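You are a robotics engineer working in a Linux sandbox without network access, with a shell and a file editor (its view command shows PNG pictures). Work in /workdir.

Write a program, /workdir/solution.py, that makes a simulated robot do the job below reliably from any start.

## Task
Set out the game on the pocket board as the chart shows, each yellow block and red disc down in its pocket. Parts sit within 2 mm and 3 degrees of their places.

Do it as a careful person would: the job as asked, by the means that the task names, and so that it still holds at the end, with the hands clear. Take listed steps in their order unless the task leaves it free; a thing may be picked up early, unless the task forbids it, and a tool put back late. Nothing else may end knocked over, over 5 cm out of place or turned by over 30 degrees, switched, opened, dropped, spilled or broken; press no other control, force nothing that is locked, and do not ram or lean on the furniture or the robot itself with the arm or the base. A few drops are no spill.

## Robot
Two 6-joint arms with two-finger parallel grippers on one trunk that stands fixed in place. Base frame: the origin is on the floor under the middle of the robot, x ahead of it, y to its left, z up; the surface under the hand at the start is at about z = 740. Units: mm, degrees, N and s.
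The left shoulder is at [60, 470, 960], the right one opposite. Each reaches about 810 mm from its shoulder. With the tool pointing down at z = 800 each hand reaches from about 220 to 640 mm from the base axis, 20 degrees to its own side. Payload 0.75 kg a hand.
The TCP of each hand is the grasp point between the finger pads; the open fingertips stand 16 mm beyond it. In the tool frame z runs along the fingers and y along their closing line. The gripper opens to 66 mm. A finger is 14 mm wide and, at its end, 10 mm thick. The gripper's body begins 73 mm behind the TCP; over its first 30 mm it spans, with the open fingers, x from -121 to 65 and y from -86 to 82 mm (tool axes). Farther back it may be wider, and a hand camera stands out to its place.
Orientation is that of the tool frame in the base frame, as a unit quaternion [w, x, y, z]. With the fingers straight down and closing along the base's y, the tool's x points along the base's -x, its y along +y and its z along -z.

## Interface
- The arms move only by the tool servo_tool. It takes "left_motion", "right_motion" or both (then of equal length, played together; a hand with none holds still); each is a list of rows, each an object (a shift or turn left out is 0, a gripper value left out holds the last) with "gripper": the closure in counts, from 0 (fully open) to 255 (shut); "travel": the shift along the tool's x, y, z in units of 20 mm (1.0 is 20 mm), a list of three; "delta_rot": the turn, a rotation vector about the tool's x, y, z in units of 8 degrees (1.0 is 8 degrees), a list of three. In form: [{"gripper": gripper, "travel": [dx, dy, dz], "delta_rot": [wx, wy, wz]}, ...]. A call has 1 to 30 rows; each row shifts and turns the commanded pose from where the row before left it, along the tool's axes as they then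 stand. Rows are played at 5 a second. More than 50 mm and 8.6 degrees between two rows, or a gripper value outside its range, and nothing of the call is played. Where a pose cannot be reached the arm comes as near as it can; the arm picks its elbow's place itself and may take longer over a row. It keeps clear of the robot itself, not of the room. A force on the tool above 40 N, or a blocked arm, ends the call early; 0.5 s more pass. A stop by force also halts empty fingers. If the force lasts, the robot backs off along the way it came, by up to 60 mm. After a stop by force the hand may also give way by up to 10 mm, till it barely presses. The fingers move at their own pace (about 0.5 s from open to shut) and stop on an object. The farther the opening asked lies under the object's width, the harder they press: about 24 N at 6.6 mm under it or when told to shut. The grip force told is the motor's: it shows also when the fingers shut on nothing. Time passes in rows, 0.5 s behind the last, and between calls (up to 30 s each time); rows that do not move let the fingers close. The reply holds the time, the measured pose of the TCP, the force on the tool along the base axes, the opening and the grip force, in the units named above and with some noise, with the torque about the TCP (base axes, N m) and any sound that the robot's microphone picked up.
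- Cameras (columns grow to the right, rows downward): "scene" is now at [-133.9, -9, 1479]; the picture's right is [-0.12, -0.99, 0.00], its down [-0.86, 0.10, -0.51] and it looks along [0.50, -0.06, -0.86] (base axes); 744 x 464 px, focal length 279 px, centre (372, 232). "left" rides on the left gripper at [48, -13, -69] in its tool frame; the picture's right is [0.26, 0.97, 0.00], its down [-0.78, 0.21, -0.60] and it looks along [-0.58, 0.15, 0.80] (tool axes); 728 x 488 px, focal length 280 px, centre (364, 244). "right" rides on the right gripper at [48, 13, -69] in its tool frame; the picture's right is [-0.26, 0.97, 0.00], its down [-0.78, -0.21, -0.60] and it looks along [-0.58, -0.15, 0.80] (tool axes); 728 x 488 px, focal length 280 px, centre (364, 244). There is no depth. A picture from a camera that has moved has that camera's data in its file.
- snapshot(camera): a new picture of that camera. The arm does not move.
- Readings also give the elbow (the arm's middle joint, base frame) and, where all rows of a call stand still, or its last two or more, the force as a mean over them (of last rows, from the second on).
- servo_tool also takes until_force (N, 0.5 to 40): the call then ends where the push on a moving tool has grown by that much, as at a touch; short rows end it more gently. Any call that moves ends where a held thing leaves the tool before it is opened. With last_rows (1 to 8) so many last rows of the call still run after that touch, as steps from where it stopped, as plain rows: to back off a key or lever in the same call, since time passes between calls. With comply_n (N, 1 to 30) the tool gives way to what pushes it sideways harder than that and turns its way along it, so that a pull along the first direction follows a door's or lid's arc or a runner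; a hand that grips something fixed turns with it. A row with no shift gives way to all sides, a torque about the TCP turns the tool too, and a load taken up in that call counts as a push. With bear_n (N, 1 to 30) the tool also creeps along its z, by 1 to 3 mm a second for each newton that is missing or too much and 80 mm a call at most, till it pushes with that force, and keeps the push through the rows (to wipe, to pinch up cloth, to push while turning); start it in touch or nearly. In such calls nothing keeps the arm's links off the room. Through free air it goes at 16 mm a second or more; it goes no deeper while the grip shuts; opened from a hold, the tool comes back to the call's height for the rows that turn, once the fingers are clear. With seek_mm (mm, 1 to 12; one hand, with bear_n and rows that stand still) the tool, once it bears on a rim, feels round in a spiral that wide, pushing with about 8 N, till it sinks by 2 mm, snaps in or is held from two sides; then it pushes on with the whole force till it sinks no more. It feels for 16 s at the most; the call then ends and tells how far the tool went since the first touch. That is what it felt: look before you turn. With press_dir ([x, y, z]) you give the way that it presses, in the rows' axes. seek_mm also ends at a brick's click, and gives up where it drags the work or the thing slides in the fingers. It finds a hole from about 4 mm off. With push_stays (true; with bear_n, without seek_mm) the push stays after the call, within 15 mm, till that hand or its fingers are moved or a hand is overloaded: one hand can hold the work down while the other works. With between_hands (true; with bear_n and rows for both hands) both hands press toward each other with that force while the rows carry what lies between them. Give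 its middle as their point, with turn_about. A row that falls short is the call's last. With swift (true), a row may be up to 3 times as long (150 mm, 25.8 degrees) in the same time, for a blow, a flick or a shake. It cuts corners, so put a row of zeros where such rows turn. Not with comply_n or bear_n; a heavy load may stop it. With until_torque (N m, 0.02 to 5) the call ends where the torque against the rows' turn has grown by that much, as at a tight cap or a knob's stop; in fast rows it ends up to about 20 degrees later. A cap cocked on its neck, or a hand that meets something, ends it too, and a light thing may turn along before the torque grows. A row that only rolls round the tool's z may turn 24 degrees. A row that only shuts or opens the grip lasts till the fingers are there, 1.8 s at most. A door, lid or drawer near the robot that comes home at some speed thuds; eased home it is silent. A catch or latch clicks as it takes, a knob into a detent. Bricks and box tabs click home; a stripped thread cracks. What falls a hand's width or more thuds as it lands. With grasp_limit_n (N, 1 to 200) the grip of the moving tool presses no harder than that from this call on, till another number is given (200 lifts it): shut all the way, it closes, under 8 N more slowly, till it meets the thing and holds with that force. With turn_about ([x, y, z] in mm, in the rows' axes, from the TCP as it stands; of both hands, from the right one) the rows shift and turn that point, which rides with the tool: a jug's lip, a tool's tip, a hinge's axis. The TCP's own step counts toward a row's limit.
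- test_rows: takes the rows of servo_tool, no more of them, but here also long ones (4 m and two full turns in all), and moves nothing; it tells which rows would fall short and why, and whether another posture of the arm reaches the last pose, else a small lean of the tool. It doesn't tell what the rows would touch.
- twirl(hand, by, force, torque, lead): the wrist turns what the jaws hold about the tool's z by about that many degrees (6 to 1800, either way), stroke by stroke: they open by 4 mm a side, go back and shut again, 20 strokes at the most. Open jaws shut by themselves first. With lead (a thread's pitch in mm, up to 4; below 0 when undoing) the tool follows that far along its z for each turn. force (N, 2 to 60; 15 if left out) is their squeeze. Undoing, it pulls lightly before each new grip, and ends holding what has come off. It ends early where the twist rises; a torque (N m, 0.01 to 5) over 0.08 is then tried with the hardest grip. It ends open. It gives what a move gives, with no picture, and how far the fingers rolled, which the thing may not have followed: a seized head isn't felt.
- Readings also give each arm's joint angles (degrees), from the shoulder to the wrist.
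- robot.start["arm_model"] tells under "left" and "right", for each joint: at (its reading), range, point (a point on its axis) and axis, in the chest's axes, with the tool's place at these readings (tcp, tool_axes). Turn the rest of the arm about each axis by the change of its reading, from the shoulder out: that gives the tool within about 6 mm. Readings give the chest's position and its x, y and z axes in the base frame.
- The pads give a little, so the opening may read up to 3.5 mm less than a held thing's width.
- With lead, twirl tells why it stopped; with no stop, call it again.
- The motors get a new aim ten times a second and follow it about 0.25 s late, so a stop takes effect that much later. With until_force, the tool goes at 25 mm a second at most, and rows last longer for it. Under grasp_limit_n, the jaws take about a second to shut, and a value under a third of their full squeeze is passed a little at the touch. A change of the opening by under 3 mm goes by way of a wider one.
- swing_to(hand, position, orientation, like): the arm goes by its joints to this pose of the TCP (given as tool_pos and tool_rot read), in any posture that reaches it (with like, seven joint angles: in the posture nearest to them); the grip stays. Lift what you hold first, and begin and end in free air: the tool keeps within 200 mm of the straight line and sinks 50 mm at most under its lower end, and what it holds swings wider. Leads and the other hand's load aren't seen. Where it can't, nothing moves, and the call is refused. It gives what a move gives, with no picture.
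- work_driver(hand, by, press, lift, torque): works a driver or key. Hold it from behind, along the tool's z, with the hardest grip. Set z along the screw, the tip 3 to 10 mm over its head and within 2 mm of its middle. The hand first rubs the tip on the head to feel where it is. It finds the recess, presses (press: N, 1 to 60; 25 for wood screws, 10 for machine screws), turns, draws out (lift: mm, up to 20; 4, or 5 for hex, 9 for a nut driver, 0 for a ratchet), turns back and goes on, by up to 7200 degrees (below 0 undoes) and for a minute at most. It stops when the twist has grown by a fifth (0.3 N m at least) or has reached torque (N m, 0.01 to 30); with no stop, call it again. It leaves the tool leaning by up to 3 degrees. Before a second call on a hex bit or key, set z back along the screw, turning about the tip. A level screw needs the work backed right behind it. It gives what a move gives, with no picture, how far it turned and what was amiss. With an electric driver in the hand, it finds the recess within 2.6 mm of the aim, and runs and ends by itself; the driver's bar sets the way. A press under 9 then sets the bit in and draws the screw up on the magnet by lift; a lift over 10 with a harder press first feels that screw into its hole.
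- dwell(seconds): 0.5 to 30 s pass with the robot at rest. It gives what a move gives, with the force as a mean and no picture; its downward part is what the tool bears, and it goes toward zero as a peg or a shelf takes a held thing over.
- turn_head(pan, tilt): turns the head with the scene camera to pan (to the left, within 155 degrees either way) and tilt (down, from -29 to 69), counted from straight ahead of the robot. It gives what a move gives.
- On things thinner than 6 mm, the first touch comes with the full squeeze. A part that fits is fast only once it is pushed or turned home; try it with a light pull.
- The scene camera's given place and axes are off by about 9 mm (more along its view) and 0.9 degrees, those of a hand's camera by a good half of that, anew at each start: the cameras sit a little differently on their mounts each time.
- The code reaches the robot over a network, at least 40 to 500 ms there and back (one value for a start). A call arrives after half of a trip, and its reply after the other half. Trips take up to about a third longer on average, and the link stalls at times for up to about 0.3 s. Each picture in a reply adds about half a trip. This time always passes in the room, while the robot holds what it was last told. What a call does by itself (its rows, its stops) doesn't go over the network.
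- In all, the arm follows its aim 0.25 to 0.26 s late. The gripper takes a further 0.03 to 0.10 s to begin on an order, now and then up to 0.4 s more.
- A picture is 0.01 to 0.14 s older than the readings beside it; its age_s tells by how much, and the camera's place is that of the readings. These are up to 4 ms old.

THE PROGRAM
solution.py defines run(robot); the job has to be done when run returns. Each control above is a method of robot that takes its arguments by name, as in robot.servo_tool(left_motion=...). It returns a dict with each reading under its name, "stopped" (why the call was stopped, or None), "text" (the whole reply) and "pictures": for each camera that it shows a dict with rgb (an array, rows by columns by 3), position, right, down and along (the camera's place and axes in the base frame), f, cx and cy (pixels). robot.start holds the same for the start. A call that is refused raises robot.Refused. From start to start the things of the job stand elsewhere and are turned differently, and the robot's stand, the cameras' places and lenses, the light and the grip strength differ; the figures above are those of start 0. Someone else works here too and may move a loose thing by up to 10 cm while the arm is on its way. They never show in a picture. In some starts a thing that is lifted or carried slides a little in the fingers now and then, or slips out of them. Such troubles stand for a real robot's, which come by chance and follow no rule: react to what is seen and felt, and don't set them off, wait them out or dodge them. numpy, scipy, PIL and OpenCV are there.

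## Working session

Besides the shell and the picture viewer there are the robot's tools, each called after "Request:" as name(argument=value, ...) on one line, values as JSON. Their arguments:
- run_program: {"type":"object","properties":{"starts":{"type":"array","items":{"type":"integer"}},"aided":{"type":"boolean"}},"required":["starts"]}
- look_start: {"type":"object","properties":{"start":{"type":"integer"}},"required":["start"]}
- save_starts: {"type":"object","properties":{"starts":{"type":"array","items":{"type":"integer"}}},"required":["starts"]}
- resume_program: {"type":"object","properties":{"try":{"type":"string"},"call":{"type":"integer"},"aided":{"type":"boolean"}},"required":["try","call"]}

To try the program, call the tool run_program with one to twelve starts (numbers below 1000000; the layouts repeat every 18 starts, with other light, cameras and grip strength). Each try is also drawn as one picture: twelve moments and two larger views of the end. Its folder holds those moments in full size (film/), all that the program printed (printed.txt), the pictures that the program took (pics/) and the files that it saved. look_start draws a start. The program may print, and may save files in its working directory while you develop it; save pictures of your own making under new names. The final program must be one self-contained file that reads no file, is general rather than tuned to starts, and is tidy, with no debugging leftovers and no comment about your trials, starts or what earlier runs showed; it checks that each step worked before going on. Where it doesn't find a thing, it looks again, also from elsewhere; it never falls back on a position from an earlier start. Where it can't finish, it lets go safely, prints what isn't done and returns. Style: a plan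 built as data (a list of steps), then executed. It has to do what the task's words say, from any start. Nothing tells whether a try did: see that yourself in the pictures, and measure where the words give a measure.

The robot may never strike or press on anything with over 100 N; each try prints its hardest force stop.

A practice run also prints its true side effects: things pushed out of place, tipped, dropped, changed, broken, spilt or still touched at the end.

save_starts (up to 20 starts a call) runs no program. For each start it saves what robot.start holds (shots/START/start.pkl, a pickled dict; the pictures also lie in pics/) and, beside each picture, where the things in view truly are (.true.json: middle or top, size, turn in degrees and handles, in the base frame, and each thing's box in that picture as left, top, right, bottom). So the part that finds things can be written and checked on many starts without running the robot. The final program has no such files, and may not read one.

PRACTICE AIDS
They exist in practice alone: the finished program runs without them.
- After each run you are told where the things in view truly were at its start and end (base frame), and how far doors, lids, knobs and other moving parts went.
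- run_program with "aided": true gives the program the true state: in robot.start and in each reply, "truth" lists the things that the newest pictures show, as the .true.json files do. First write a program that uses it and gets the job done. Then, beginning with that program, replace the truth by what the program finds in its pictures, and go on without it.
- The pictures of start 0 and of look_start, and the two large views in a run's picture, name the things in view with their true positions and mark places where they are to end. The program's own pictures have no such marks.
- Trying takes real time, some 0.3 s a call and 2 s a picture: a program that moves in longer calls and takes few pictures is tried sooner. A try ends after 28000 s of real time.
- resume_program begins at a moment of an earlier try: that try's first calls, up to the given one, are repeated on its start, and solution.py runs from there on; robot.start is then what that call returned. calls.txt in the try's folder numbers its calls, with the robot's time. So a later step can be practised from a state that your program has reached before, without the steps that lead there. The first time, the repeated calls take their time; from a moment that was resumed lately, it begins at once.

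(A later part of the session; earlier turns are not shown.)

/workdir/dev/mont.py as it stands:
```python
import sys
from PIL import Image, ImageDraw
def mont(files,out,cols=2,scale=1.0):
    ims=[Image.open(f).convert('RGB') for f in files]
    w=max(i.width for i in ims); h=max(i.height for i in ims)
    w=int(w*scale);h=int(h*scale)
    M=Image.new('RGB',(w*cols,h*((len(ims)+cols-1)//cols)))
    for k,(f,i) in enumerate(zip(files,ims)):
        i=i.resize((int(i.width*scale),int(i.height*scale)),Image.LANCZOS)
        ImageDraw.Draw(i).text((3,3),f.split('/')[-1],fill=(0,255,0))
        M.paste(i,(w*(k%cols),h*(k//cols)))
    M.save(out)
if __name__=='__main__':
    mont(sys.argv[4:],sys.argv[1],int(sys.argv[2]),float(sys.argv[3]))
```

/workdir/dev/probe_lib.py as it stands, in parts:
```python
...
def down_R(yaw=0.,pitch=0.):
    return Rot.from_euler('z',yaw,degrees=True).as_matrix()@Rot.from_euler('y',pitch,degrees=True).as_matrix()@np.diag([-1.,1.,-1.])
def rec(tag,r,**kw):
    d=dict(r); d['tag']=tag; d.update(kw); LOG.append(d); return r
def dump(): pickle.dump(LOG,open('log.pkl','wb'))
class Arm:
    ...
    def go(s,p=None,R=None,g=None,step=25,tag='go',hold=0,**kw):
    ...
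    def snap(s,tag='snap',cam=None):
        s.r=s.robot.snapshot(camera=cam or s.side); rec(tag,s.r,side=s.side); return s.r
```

View /tmp/h.png

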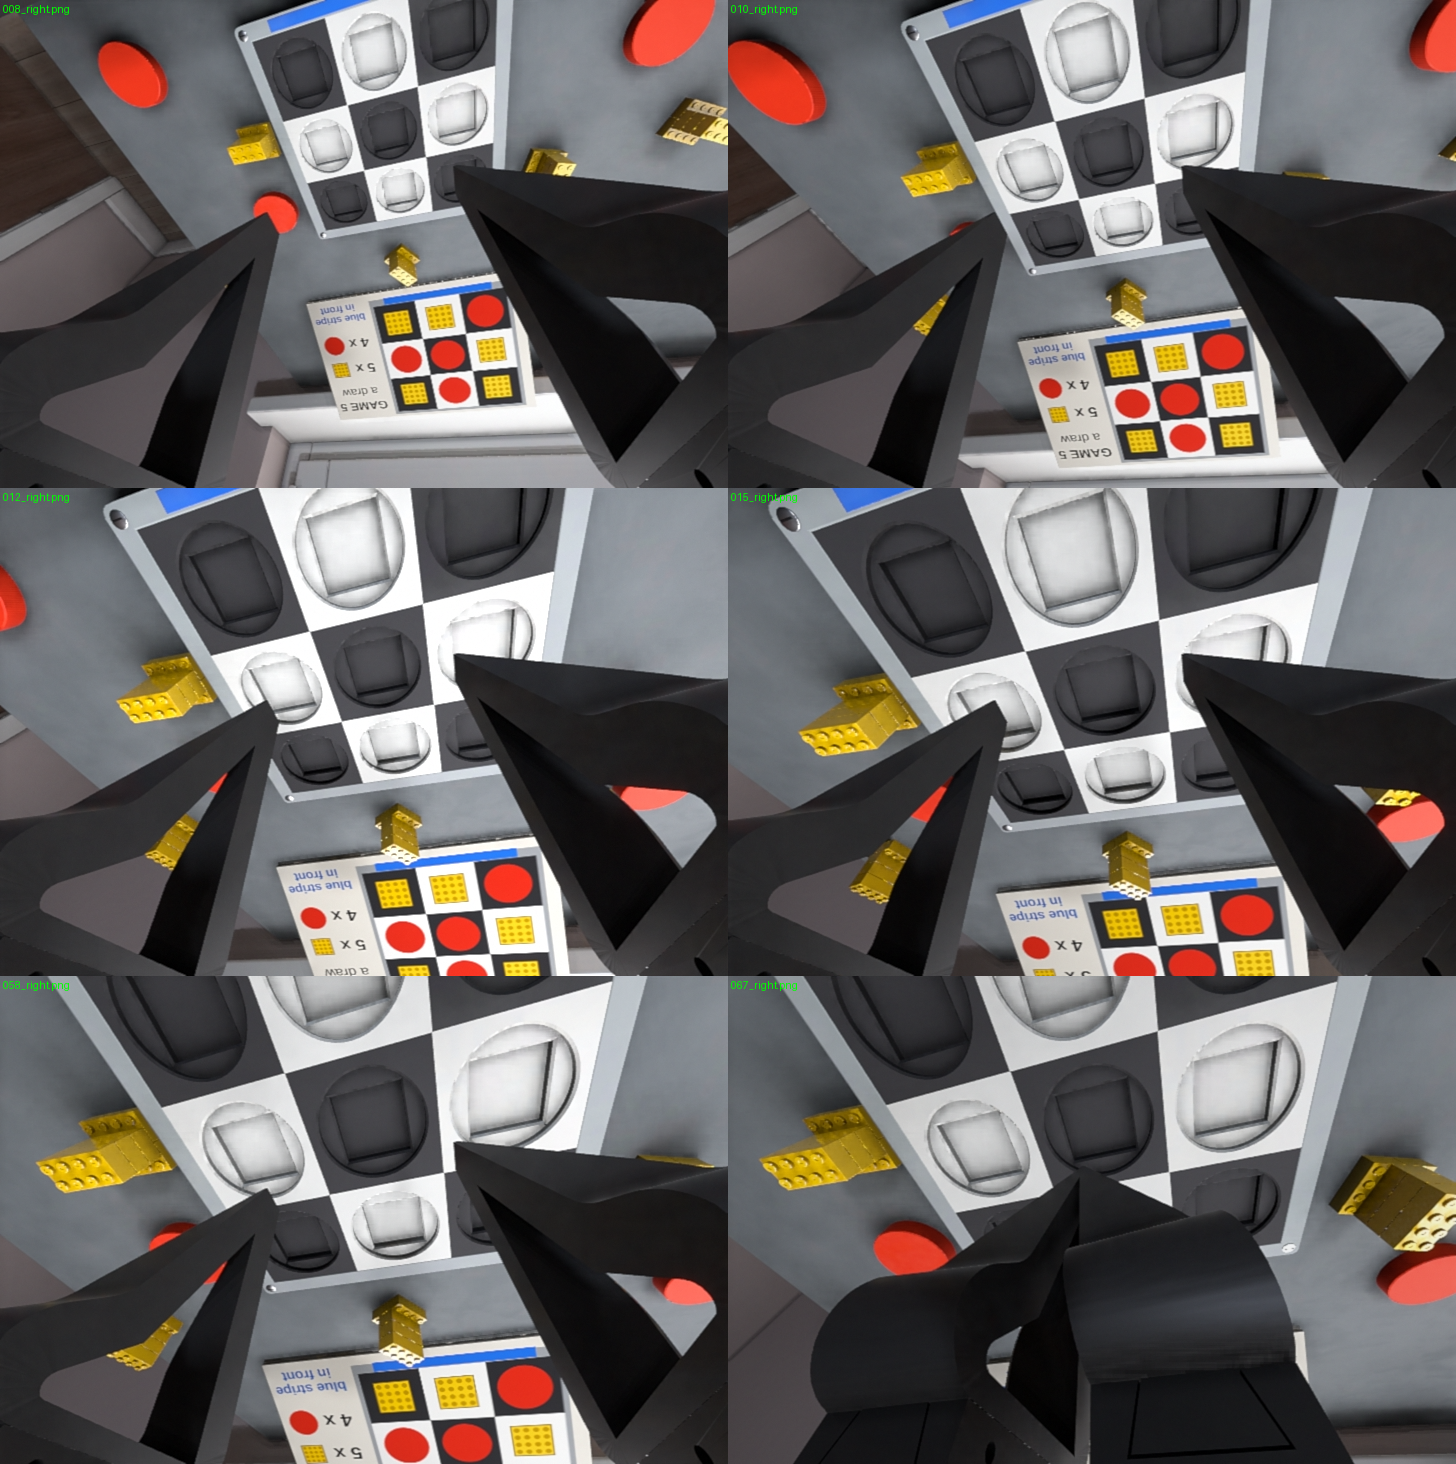

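View /tmp/h2.png

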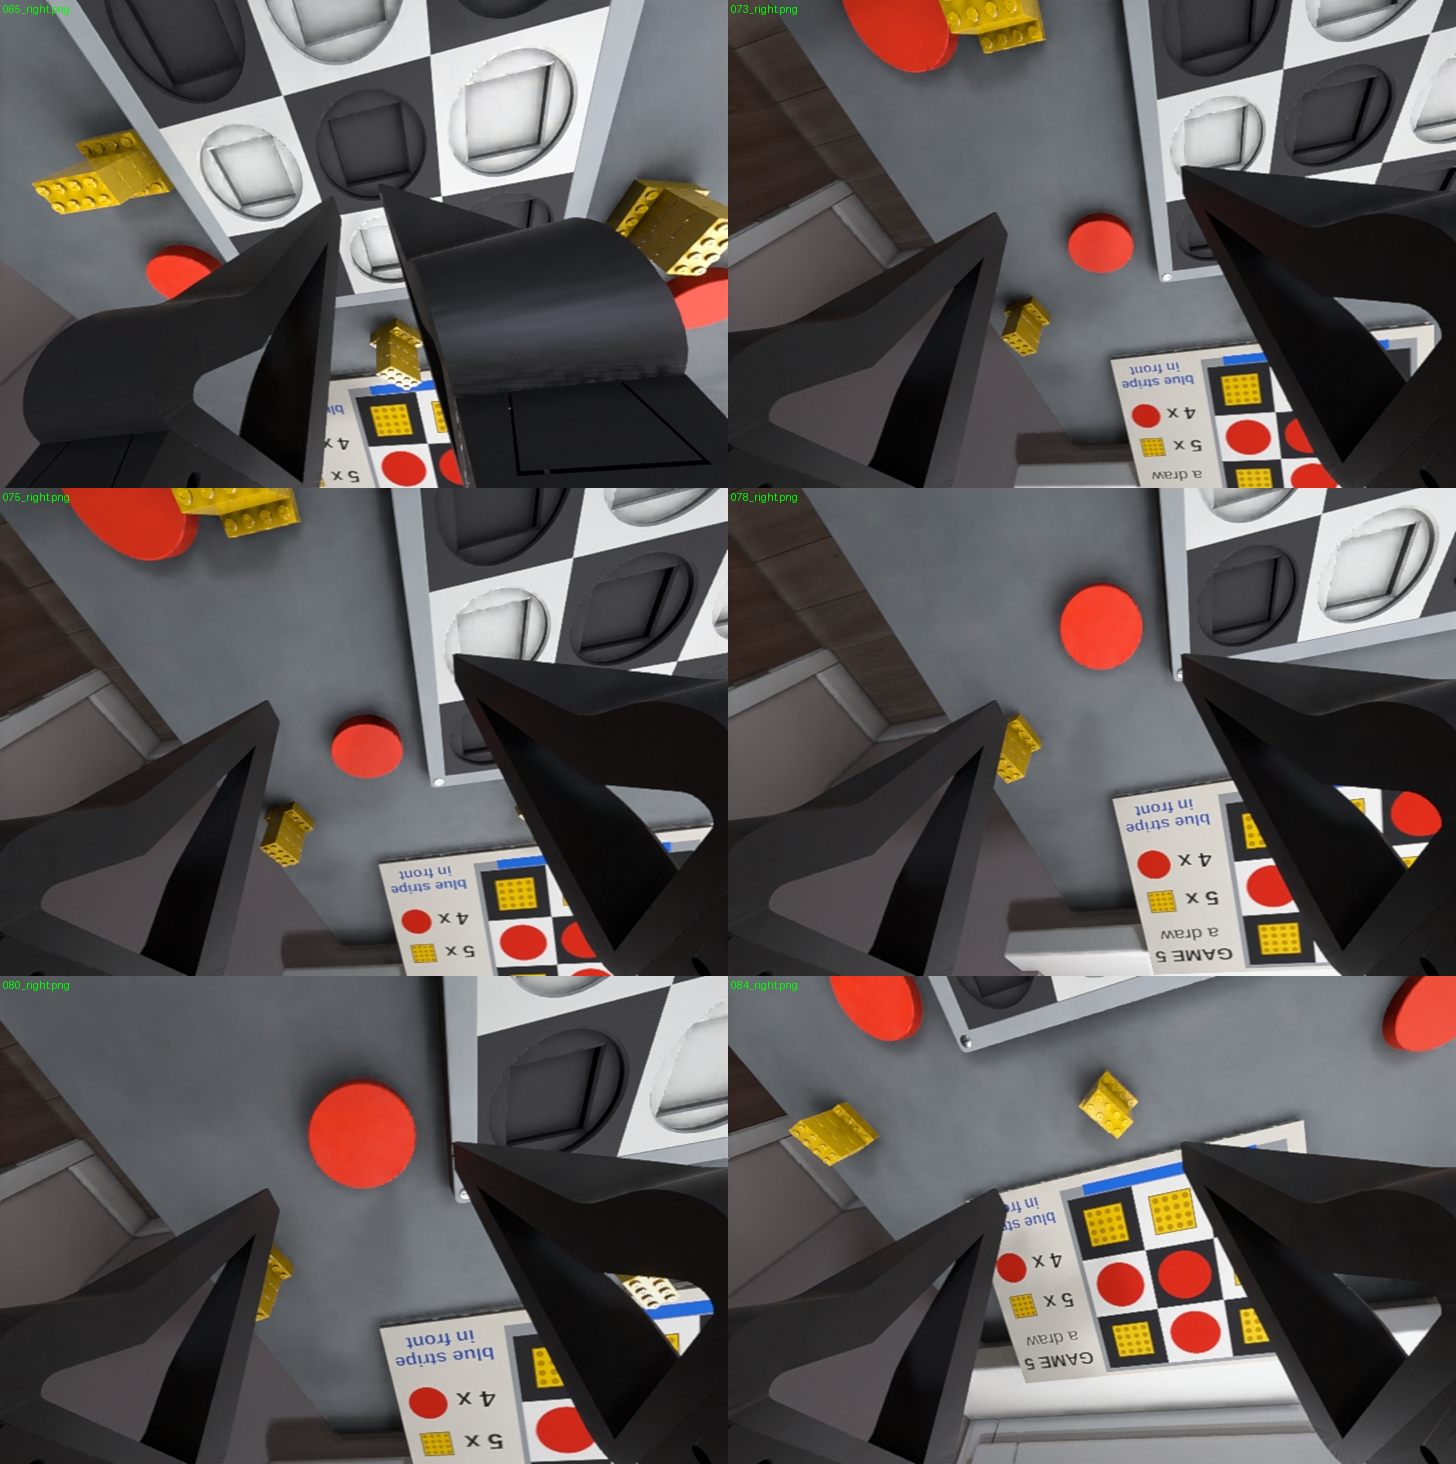

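```bash
cd /workdir; cat > dev/zoom.py <<'E'
import sys
from PIL import Image
f,x0,y0,x1,y1,s,out=sys.argv[1],*map(int,sys.argv[2:7]),sys.argv[7]
Image.open(f).convert('RGB').crop((x0,y0,x1,y1)).resize(((x1-x0)*s,(y1-y0)*s),Image.BICUBIC).save(out)
E
python3 dev/zoom.py runs/003_start0/pics/067_right.png 0 0 728 300 2 /tmp/z1.png; python3 dev/zoom.py runs/003_start0/pics/067_right.png 20 110 200 240 6 /tmp/z2.png
```

```text
(no output)
```

View /tmp/z1.png

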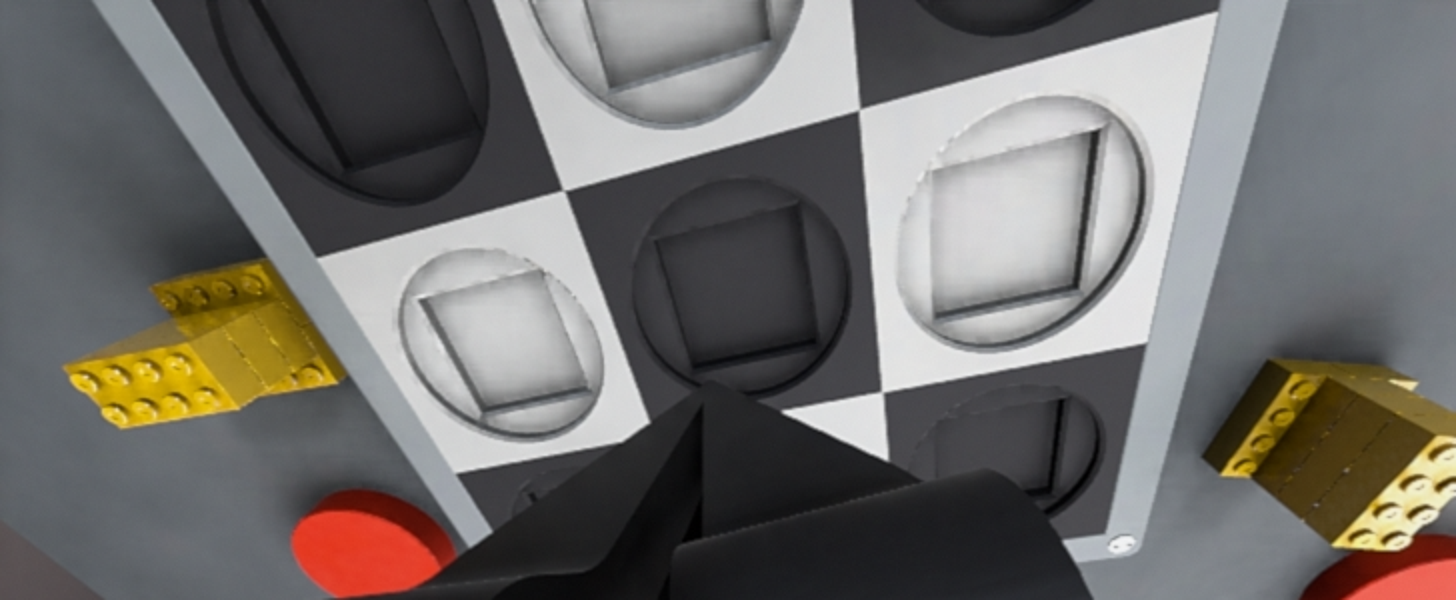

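View /tmp/z2.png

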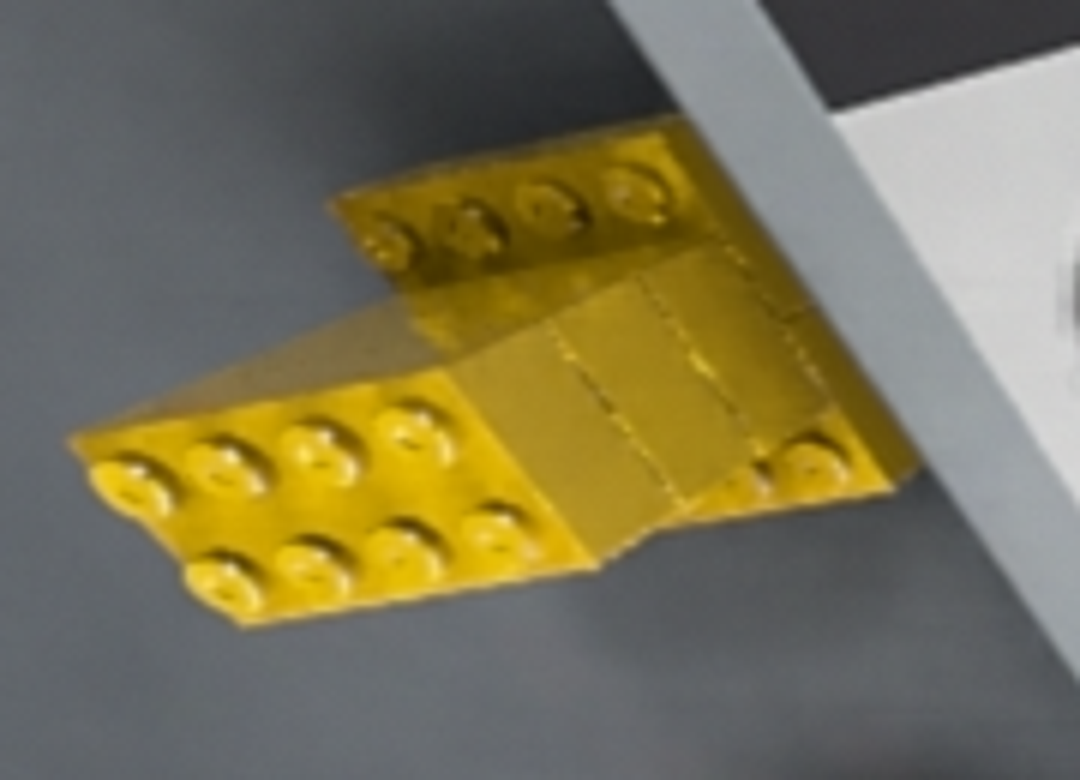

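```bash
cd /workdir; cat > dev/ortho.py <<'E'
import pickle,numpy as np,cv2
L=pickle.load(open('runs/003_start0/log.pkl','rb'))
pics=[(i,d['tag'],c,p) for i,d in enumerate(L) for c,p in d['pictures'].items()]
for i,t,c,p in pics: print(i,t,c,p['position'],p['age_s'])
def ortho(p,z,x0,x1,y0,y1,s):
    X,Y=np.meshgrid(np.arange(x1,x0,-1/s),np.arange(y1,y0,-1/s),indexing='ij')
    P=np.stack([X,Y,np.full_like(X,z)],-1)-p['position']
    d=P@p['along']
    return cv2.remap(p['rgb'],(P@p['right']/d*p['f']+p['cx']).astype('f4'),(P@p['down']/d*p['f']+p['cy']).astype('f4'),cv2.INTER_LINEAR)
o=[ortho(pics[k][3],750,200,480,-240,40,1.7) for k in (3,4,5,6,7,8)]
cv2.imwrite('/tmp/o.png',np.vstack([np.hstack(o[:3]),np.hstack(o[3:])])[...,::-1])
E
python3 dev/ortho.py
```

```text
0 start scene [-133.9   -9.  1479. ] 0.126
0 start right [ 314.4 -197.8 1103.2] 0.116
0 start left [ 301.1   34.  1093.5] 0.107
5 snap scene [-133.9   -9.  1479. ] 0.107
7 board right [ 252.2  -91.4 1019.5] 0.12
9 board right [254.7 -87.5 953.5] 0.107
11 board right [256.1 -85.5 904.2] 0.103
13 board right [256.5 -85.4 875.2] 0.1
51 board right [284.  -88.6 880.4] 0.125
53 grip right [284.1 -88.4 880.4] 0.113
55 grip right [284.2 -88.2 880.4] 0.11
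57 grip right [284.6 -88.4 880.7] 0.108
59 grip right [284.7 -88.2 880.7] 0.105
61 grip right [284.7 -88.6 880.4] 0.113
64 blk right [ 263.3 -213.9  917. ] 0.115
66 blk right [ 264.3 -213.1  894.3] 0.111
69 disc right [ 339.4 -231.8  920. ] 0.122
71 disc right [ 343.  -229.6  873.1] 0.108
74 chart right [ 433.7 -104.1  969.1] 0.111
```

View /tmp/o.png

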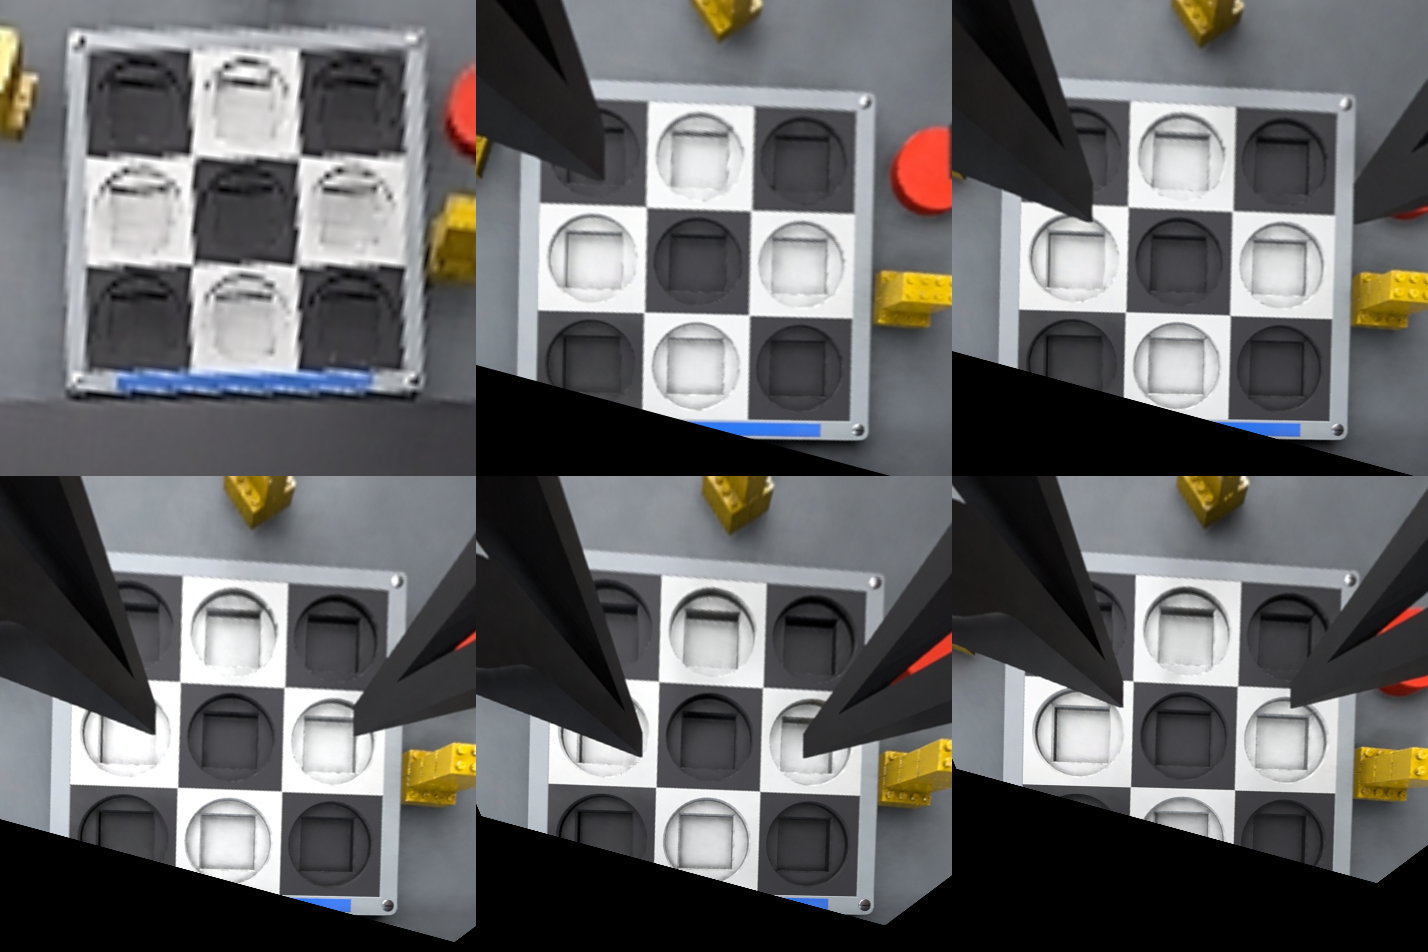

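```bash
cd /workdir; cat > dev/v0.py <<'E'
import pickle,numpy as np,cv2
from scipy.spatial.transform import Rotation as Rot
from scipy.optimize import least_squares
from scipy.ndimage import map_coordinates
def T_(R=np.eye(3),t=(0,0,0)):
    T=np.eye(4);T[:3,:3]=R;T[:3,3]=t;return T
def exp6(v): return T_(Rot.from_rotvec(v[3:6]).as_matrix(),v[:3])
def ap(T,P): return P@T[:3,:3].T+T[:3,3]
inv=np.linalg.inv
def camT(p):
    R=np.stack([p['right'],p['down'],p['along']],1); u,_,v=np.linalg.svd(R); return T_(u@v,p['position'])
def proj(p,Pc): return Pc[...,:2]/Pc[...,2:]*p['f']+[p['cx'],p['cy']]
def grid_edges(pitch,step=3):
    P=[];D=[];N=[];K=[]
    s=np.arange(-pitch/2+4,pitch/2-3.9,step)
    for ax in (0,1):
        for l in range(4):
            for c in range(3):
                dark_low=((l-1+c)%2==0)
                if l==0: sign=-1 if (c%2==0) else 1
                elif l==3: sign=1 if c%2==0 else -1
                else: sign=1 if dark_low else -1
                for t in s:
                    p=np.zeros(3);p[ax]=(l-1.5)*pitch;p[1-ax]=(c-1)*pitch+t
                    d=np.zeros(3);d[1-ax]=1;n=np.zeros(3);n[ax]=sign
                    P.append(p);D.append(d);N.append(n);K.append(0 if l in(1,2) else (1 if c%2==0 else 2))
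    return map(np.array,(P,D,N,K))
def search(img,uv,n,r):
    s=np.arange(-r-1,r+1.01,.5)
    q=uv[:,None]+n[:,None]*s[None,:,None]
    v=map_coordinates(img,[q[...,1],q[...,0]],order=1,cval=np.nan)
    g=v[:,2:]-v[:,:-2]; s=s[1:-1]
    ok=np.isfinite(g).all(1); g=np.nan_to_num(g)
    k=np.clip(g.argmax(1),1,len(s)-2); i=np.arange(len(g))
    a,b,c=g[i,k-1],g[i,k],g[i,k+1]
    d=np.clip(.5*(a-c)/np.minimum(a-2*b+c,-1e-6),-1,1)
    return s[k]+d*.5,np.where(ok,b,0)
def normals(p,T,P,D,N):
    uv=proj(p,ap(T,P)); t=proj(p,ap(T,P+.1*D))-uv; t/=np.linalg.norm(t,axis=1)[:,None]
    n=np.stack([-t[:,1],t[:,0]],1); n*=np.sign(((proj(p,ap(T,P+.1*N))-uv)*n).sum(1))[:,None]
    return uv,n
def fit_board(p,T,pitch=62,radii=(14,8,4,2,2)):
    P,D,N,K=grid_edges(pitch)
    img=cv2.GaussianBlur(p['rgb'].astype('f4').mean(2),(0,0),.8)
    for r in radii:
        uv,n=normals(p,T,P,D,N); o,g=search(img,uv,n,r)
        m=(g>np.where(K==0,25,15))&(K<2)
        q=uv+n*o[:,None]
        fn=lambda x:((proj(p,ap(T@exp6(x),P[m]))-q[m])*n[m]).sum(1)+x[6]
        s=least_squares(fn,np.zeros(7),loss='cauchy',f_scale=max(.3,r/6),x_scale=[1,1,1,.01,.01,.01,1])
        T=T@exp6(s.x)
    return T,s,(P[m],q[m],n[m],K[m])
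E
cat > dev/t1.py <<'E'
from v0 import *
L=pickle.load(open('/workdir/runs/003_start0/log.pkl','rb'))
np.set_printoptions(suppress=True,precision=2,linewidth=200)
B=T_(Rot.from_euler('z',-1.5,degrees=True).as_matrix(),[322,-112,750])
res={}
corr=np.eye(4)
for i in (7,9,11,13,51,53,55,57,59,61,64,66,69,71):
    p=L[i]['pictures']['right']
    C=camT(p)
    T,s,d=fit_board(p,corr@inv(C)@B)
    corr=T@inv(B)@C
    res[i]=(T,d)
    W=C@T
    print(i,len(s.fun),'mad',np.median(abs(s.fun)).round(3),'bias',s.x[6].round(2),'cam in board',inv(T)[:3,3],'board',W[:3,3],np.degrees(Rot.from_matrix(W[:3,:3]).as_rotvec()))
pickle.dump(res,open('/tmp/res.pkl','wb'))
# distortion, f, centre
ids=list(res)
def fn(x,mode):
    out=[]
    for k,i in enumerate(ids):
        T,(P,q,n,K)=res[i]; Pc=ap(T@exp6(x[6+6*k:12+6*k]),P); u=Pc[:,:2]/Pc[:,2:]
        u=u*(1+x[3]*(u**2).sum(1))[:,None]*(279.7+x[0])+[364+x[1],244+x[2]]
        out.append(((u-q)*n).sum(1)+np.where(K==0,x[4],x[5]))
    return np.concatenate(out)
s=least_squares(fn,np.zeros(6+6*len(ids)),args=(0,),loss='cauchy',f_scale=.3,x_scale='jac')
print(s.x[:6].round(4).tolist(),np.median(abs(s.fun)))
E
cd dev; python3 t1.py
```

```text
7 109 mad 0.115 bias -0.29 cam in board [-71.32  35.94 271.38] board [ 326.13 -117.21  747.67] [ 2.42 -0.67 -1.07]
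9 0 mad nan bias 0.0 cam in board [ -68.55 -799.66  203.86] board [340.86 718.25 783.04] [ 2.32 -0.7  -1.09]
11 0 mad nan bias 0.0 cam in board [ -67.52 -797.63  154.51] board [340.57 716.25 782.95] [ 2.32 -0.7  -1.09]
13 0 mad nan bias 0.0 cam in board [ -67.26 -797.52  125.64] board [340.34 715.08 782.78] [ 2.32 -0.7  -1.09]
51 0 mad nan bias 0.0 cam in board [ -40.25 -799.98  134.91] board [341.09 715.24 778.52] [ 2.32 -0.7  -1.1 ]
53 0 mad nan bias 0.0 cam in board [ -40.21 -799.78  134.66] board [341.14 715.23 778.76] [ 2.32 -0.7  -1.1 ]
55 0 mad nan bias 0.0 cam in board [ -40.17 -799.58  134.29] board [341.2  715.21 779.11] [ 2.32 -0.7  -1.1 ]
57 0 mad nan bias 0.0 cam in board [ -34.58 -799.77  134.2 ] board [335.97 715.31 779.5 ] [ 2.32 -0.69 -1.1 ]
59 0 mad nan bias 0.0 cam in board [ -34.56 -799.56  133.88] board [336.04 715.3  779.81] [ 2.32 -0.69 -1.1 ]
61 0 mad nan bias 0.0 cam in board [ -33.98 -799.94  136.81] board [335.51 715.41 776.6 ] [ 2.32 -0.68 -1.1 ]
64 0 mad nan bias 0.0 cam in board [ -52.45 -925.74  175.47] board [335.68 716.97 779.94] [ 2.32 -0.68 -1.11]
66 0 mad nan bias 0.0 cam in board [ -50.87 -924.95  139.89] board [334.26 715.59 792.65] [ 2.32 -0.69 -1.09]
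69 0 mad nan bias 0.0 cam in board [  24.01 -941.69  170.4 ] board [335.47 716.29 787.73] [ 2.32 -0.69 -1.11]
71 0 mad nan bias 0.0 cam in board [  26.71 -939.39  118.97] board [335.47 714.16 792.03] [ 2.32 -0.69 -1.09]
[344.0255, 1.0607, 338.9382, 0.0049, -0.3192, -0.1275] 0.12078445051421816
numpy/_core/fromnumeric.py:3860: RuntimeWarning: Mean of empty slice.
  return _methods._mean(a, axis=axis, dtype=dtype,
numpy/_core/_methods.py:144: RuntimeWarning: invalid value encountered in scalar divide
  ret = ret.dtype.type(ret / rcount)
```

```bash
cd /workdir/dev; sed -i 's/\[322,-112,750\]/[326,-90,750]/' t1.py; python3 t1.py
```

```text
7 334 mad 0.107 bias -0.34 cam in board [-72.29   9.33 270.65] board [326.57 -90.48 749.25] [ 2.46 -0.46 -1.07]
9 316 mad 0.11 bias -0.34 cam in board [-70.63  13.34 204.81] board [326.77 -93.73 748.85] [ 2.43 -0.46 -1.27]
11 297 mad 0.118 bias -0.39 cam in board [-69.76  15.17 155.34] board [326.96 -96.11 748.98] [ 2.33 -0.53 -1.44]
13 289 mad 0.115 bias -0.35 cam in board [-69.85  15.38 126.37] board [327.18 -97.58 748.95] [ 2.3  -0.54 -1.52]
51 229 mad 0.11 bias -0.35 cam in board [-42.3   12.09 131.35] board [327.38 -96.7  749.1 ] [ 2.22 -0.59 -1.47]
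53 214 mad 0.118 bias -0.32 cam in board [-41.92  12.42 131.62] board [327.17 -96.87 748.84] [ 2.2  -0.62 -1.49]
55 201 mad 0.111 bias -0.34 cam in board [-41.85  12.61 131.6 ] board [327.15 -96.81 748.84] [ 2.22 -0.6  -1.48]
57 193 mad 0.122 bias -0.33 cam in board [-41.96  12.59 131.56] board [327.53 -96.85 749.12] [ 2.28 -0.54 -1.48]
59 204 mad 0.101 bias -0.3 cam in board [-41.88  12.81 131.53] board [327.48 -96.8  749.11] [ 2.31 -0.51 -1.48]
61 226 mad 0.12 bias -0.34 cam in board [-41.68  12.22 131.43] board [327.51 -96.9  749.03] [ 2.19 -0.61 -1.51]
64 162 mad 0.109 bias -0.34 cam in board [ -62.66 -113.21  167.39] board [331.36 -96.39 754.76] [ 2.12 -0.77 -1.58]
66 138 mad 0.105 bias -0.33 cam in board [ -62.23 -112.88  144.93] board [332.18 -96.97 754.57] [ 2.09 -0.9  -1.71]
69 98 mad 0.081 bias -0.49 cam in board [  13.7  -131.92  169.43] board [333.45 -94.2  754.69] [ 1.84 -1.3  -1.67]
71 2 mad 0.0 bias 0.62 cam in board [ -51.71 -102.98  188.08] board [348.23 -72.56 718.3 ] [17.24 12.57  3.66]
[-0.0, 0.0, -0.0, -0.0, -0.0, -0.0] 0.3674838402986118
```

```bash
cd /workdir/dev; cat > t2.py <<'E'
from v0 import *
L=pickle.load(open('/workdir/runs/003_start0/log.pkl','rb'))
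np.set_printoptions(suppress=True,precision=2,linewidth=200)
res=pickle.load(open('/tmp/res.pkl','rb')); del res[71]
ids=list(res)
def fn(x,free):
    out=[]; g=x[:7]*free
    for k,i in enumerate(ids):
        T,(P,q,n,K)=res[i]; P=P*np.where((K==1)[:,None]&(abs(P)>92.9),1+g[6]/93,1); Pc=ap(T@exp6(x[7+6*k:13+6*k]*[1,1,1,.01,.01,.01]),P); u=Pc[:,:2]/Pc[:,2:]
        u=u*(1+.01*g[3]*(u**2).sum(1))[:,None]*(279.7+g[0])+[364+g[1],244+g[2]]
        out.append(((u-q)*n).sum(1)+np.where(K==0,g[4],g[5]))
    return np.concatenate(out)
for free in ([0,0,0,0,1,1,0],[0,1,1,0,1,1,1],[1,1,1,1,1,1,1]):
    s=least_squares(fn,np.zeros(7+6*len(ids)),args=(np.array(free),),loss='soft_l1',f_scale=.3)
    print(s.x[:7].round(4).tolist(),np.median(abs(s.fun)))
# ortho of the board from true pose
def ortho(p,T,z,x0,x1,y0,y1,s):
    X,Y=np.meshgrid(np.arange(x1,x0,-1/s),np.arange(y1,y0,-1/s),indexing='ij')
    uv=proj(p,ap(T,np.stack([X,Y,np.full_like(X,z)],-1))).astype('f4')
    return cv2.remap(p['rgb'],uv[...,0],uv[...,1],cv2.INTER_CUBIC)
o=ortho(L[13]['pictures']['right'],res[13][0],0,-110,-20,-110,40,9)
for x in range(-110,-20,10): cv2.line(o,(0,(-20-x)*9),(20,(-20-x)*9),(255,0,0)); cv2.putText(o,str(x),(22,(-20-x)*9),0,.4,(255,0,0))
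for y in range(-110,40,10): cv2.line(o,((40-y)*9,0),((40-y)*9,20),(255,0,0)); cv2.putText(o,str(y),((40-y)*9,32),0,.4,(255,0,0))
cv2.imwrite('/tmp/o.png',o[...,::-1])
E
python3 t2.py
```

```text
[0.2956, 3.3378, -2.821, 1.701, -0.3654, -0.0658, -3.0773] 0.09989528869446396
[-0.1173, -0.4538, -0.159, 1.6906, -0.3669, 0.0968, -0.1171] 0.0965853811912114
[-7.9985, -0.0674, -6.0454, 0.001, -0.3668, 0.109, -0.1268] 0.09650742969133853
```

View /tmp/o.png

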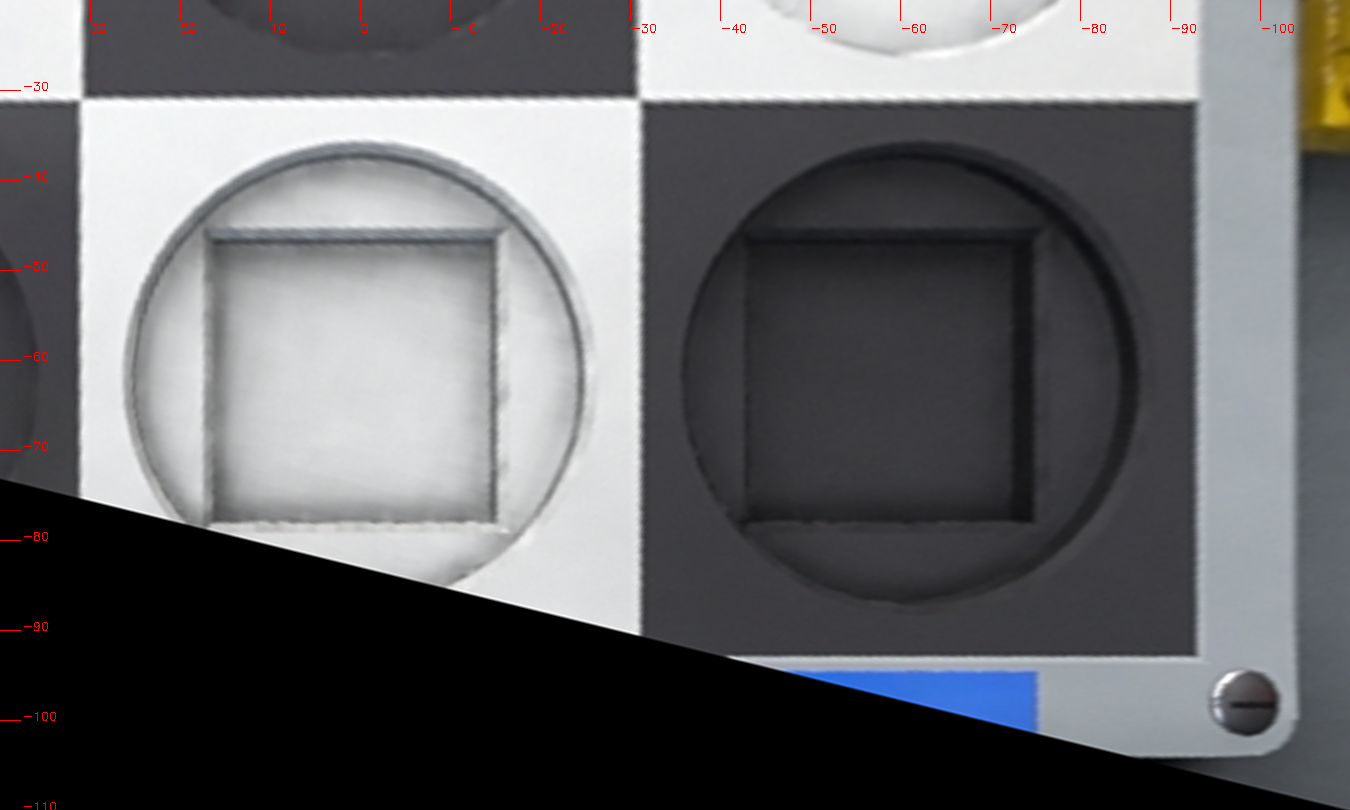

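```bash
cd /workdir; cat dev/probe_lib.py > solution.py; cat >> solution.py <<'E'
def run(robot):
    rec('start',robot.start)
    a=Arm(robot,'right'); l=Arm(robot,'left')
    l.go([330,200,1050],down_R(0))
    l.go([330,150,1060],down_R(-90,-60))
    a.go([330,-130,900],down_R(0))
    for yaw in (0,45,90,135,180):
        a.go([330,-130,900],down_R(yaw)); a.snap('side',cam='left')
    a.go([330,-130,900],down_R(90))
    a.go([330,-130,900],down_R(0),g=255,hold=2); a.snap('side',cam='left')
    a.go([330,-130,960],down_R(0),g=0,hold=2); a.snap('side',cam='left')
    a.go([330,-130,1020],down_R(0),g=0,hold=2); a.snap('side',cam='left')
    l.go([330,300,1050],down_R(0))
    a.go([200,-60,1150],down_R(90)); a.snap('sc',cam='scene')
    a.go([150,-30,1250],down_R(90,-60)); a.snap('sc',cam='scene')
    print(robot.test_rows(right_motion=[dict(travel=[0,0,30])]))
    dump()
E
```

```text
(no output)
```

Request:
run_program(starts=[0])

```text
start 0: the program ran to its end; ended at 37 s after 26 calls; force stops 0; side effects: none; picture: runs/004_start0/film.png
truly, at the start (base frame, mm): glued block middle [458.0, -331.0, 759.0], turned -166.0 degrees; thick disc middle [388.0, -244.0, 746.0], turned 50.0 degrees; glued block middle [381.0, 162.0, 759.0], turned 64.0 degrees; glued block middle [487.0, -113.0, 759.0], turned 36.0 degrees; thick disc middle [230.0, -310.0, 746.0], turned 17.0 degrees; thick disc middle [477.0, 95.0, 746.0], turned -68.0 degrees; thick disc middle [301.0, 117.0, 746.0], turned 173.0 degrees; glued block middle [309.0, -227.0, 759.0], turned 87.0 degrees; glued block middle [396.0, 43.0, 759.0], turned -17.0 degrees; game chart middle [646.0, -114.0, 786.0], turned -88.0 degrees; yellow plug middle [381.0, 335.0, 746.0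], turned -90.0 degrees; yellow lead middle [271.0, 365.0, 743.0]; yellow plug middle [381.0, 395.0, 746.0], turned -90.0 degrees
truly, at the end (base frame, mm): glued block middle [458.0, -331.0, 759.0], turned -166.0 degrees; thick disc middle [388.0, -244.0, 746.0], turned 50.0 degrees; glued block middle [381.0, 162.0, 759.0], turned 64.0 degrees; glued block middle [487.0, -113.0, 759.0], turned 36.0 degrees; thick disc middle [230.0, -310.0, 746.0], turned 17.0 degrees; thick disc middle [477.0, 95.0, 746.0], turned -68.0 degrees; thick disc middle [301.0, 117.0, 746.0], turned 173.0 degrees; glued block middle [309.0, -227.0, 759.0], turned 87.0 degrees; glued block middle [396.0, 43.0, 759.0], turned -17.0 degrees; yellow plug middle [381.0, 335.0, 746.0], turned -90.0 degrees; yellow lead middle [271.0, 365.0, 743.0]; yellow plug middle [381.0, 395.0, 746.0], turned -90.0 degrees
go left t 2.0 cmd [ 330.  200. 1050.] err [ 0.5 -2.3 -1.8] [0.34 0.34 0.11] F [3.4, -3.1, 1.3] w 65.8 0.0 None []
go left t 5.6 cmd [ 330.  150. 1060.] err [-2.   1.8  3.9] [-0.27 -0.68  0.11] F [-2.0, 0.3, 0.4] w 65.8 0.1 None []
go right t 7.6 cmd [ 330. -130.  900.] err [2.6 1.3 5.6] [ 0.23 -0.34 -0.23] F [1.5, 0.1, 1.2] w 66.0 0.1 None []
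go right t 8.4 cmd [ 330. -130.  900.] err [2.6 1.4 5.2] [ 0.23 -0.34 -0.23] F [0.4, 1.0, 0.9] w 66.0 0.0 None []
go right t 10.6 cmd [ 330. -130.  900.] err [ 1.6 -0.2  1.7] [ 0.09 -0.21 -0.69] F [-0.6, -1.4, -0.3] w 66.0 0.0 None []
go right t 12.7 cmd [ 330. -130.  900.] err [ 1.4 -0.6  1.6] [-0.   -0.16 -0.81] F [-2.2, -1.3, 0.4] w 66.0 0.0 None []
go right t 14.9 cmd [ 330. -130.  900.] err [ 1.1 -0.6  1.6] [-0.04 -0.11 -0.65] F [-0.8, -1.2, -0.1] w 66.0 0.2 None []
go right t 17.1 cmd [ 330. -130.  900.] err [ 1.  -0.1  1.6] [ 0.    0.   -0.46] F [0.7, 0.7, 0.2] w 66.0 0.0 None []
go right t 20.5 cmd [ 330. -130.  900.] err [ 1.4 -0.6  1. ] [-0.08 -0.24  0.  ] F [1.4, 0.3, 0.4] w 66.0 0.2 None []
go right t 24.1 cmd [ 330. -130.  900.] err [ 1.3 -0.6  0.9] [-0.11 -0.34  0.23] F [0.0, -0.7, -0.2] w 0.0 17.2 None []
go right t 25.8 cmd [ 330. -130.  960.] err [ -1.7  -2.3 -10.3] [-1.03  0.69 -0.11] F [-0.2, 0.0, -1.3] w 65.6 0.2 None []
go right t 27.6 cmd [ 330. -130. 1020.] err [ 0.  -0.2 -9.7] [-1.15  0.69 -0.11] F [-0.5, -0.5, -1.8] w 65.6 0.0 None []
go left t 31.3 cmd [ 330.  300. 1050.] err [-2.4  0.3 -0.3] [-0.8   0.   -0.34] F [-2.9, 0.9, -2.6] w 65.8 0.0 None []
go right t 34.5 cmd [ 200.  -60. 1150.] err [-0.9 -0.1 -0.4] [-0.08 -0.41 -0.65] F [-0.9, -4.9, -3.9] w 65.6 0.0 None []
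go right t 37.1 cmd [ 150.  -30. 1250.] err [-0.2  1.9 -4.2] [-0.92 -0.55 -0.51] F [2.0, 3.3, 2.1] w 65.6 0.1 None []
{'stopped': None, 'text': 'right hand would fall short: row 1 (row 1: the arm is stretched; short by 265.0 mm and 0.0 degrees; no clear posture reaches the last pose from here)', 'right hand would fall short': 'row 1 (row 1: the arm is stretched; short by 265.0 mm and 0.0 degrees; no clear posture reaches the last pose from here)', 'pictures': {}}
```

```bash
cd /workdir/runs/004_start0/pics; ls *.png; f=($(ls *_left.png | tail -n +2)); python3 /workdir/dev/mont.py /tmp/h.png 2 1 ${f[0]} ${f[2]} ${f[4]} ${f[7]} $(ls *_scene.png | tail -2)
```

```text
000_left.png
000_right.png
000_scene.png
006_left.png
008_left.png
011_left.png
013_left.png
015_left.png
019_left.png
022_left.png
024_left.png
028_scene.png
030_scene.png
```

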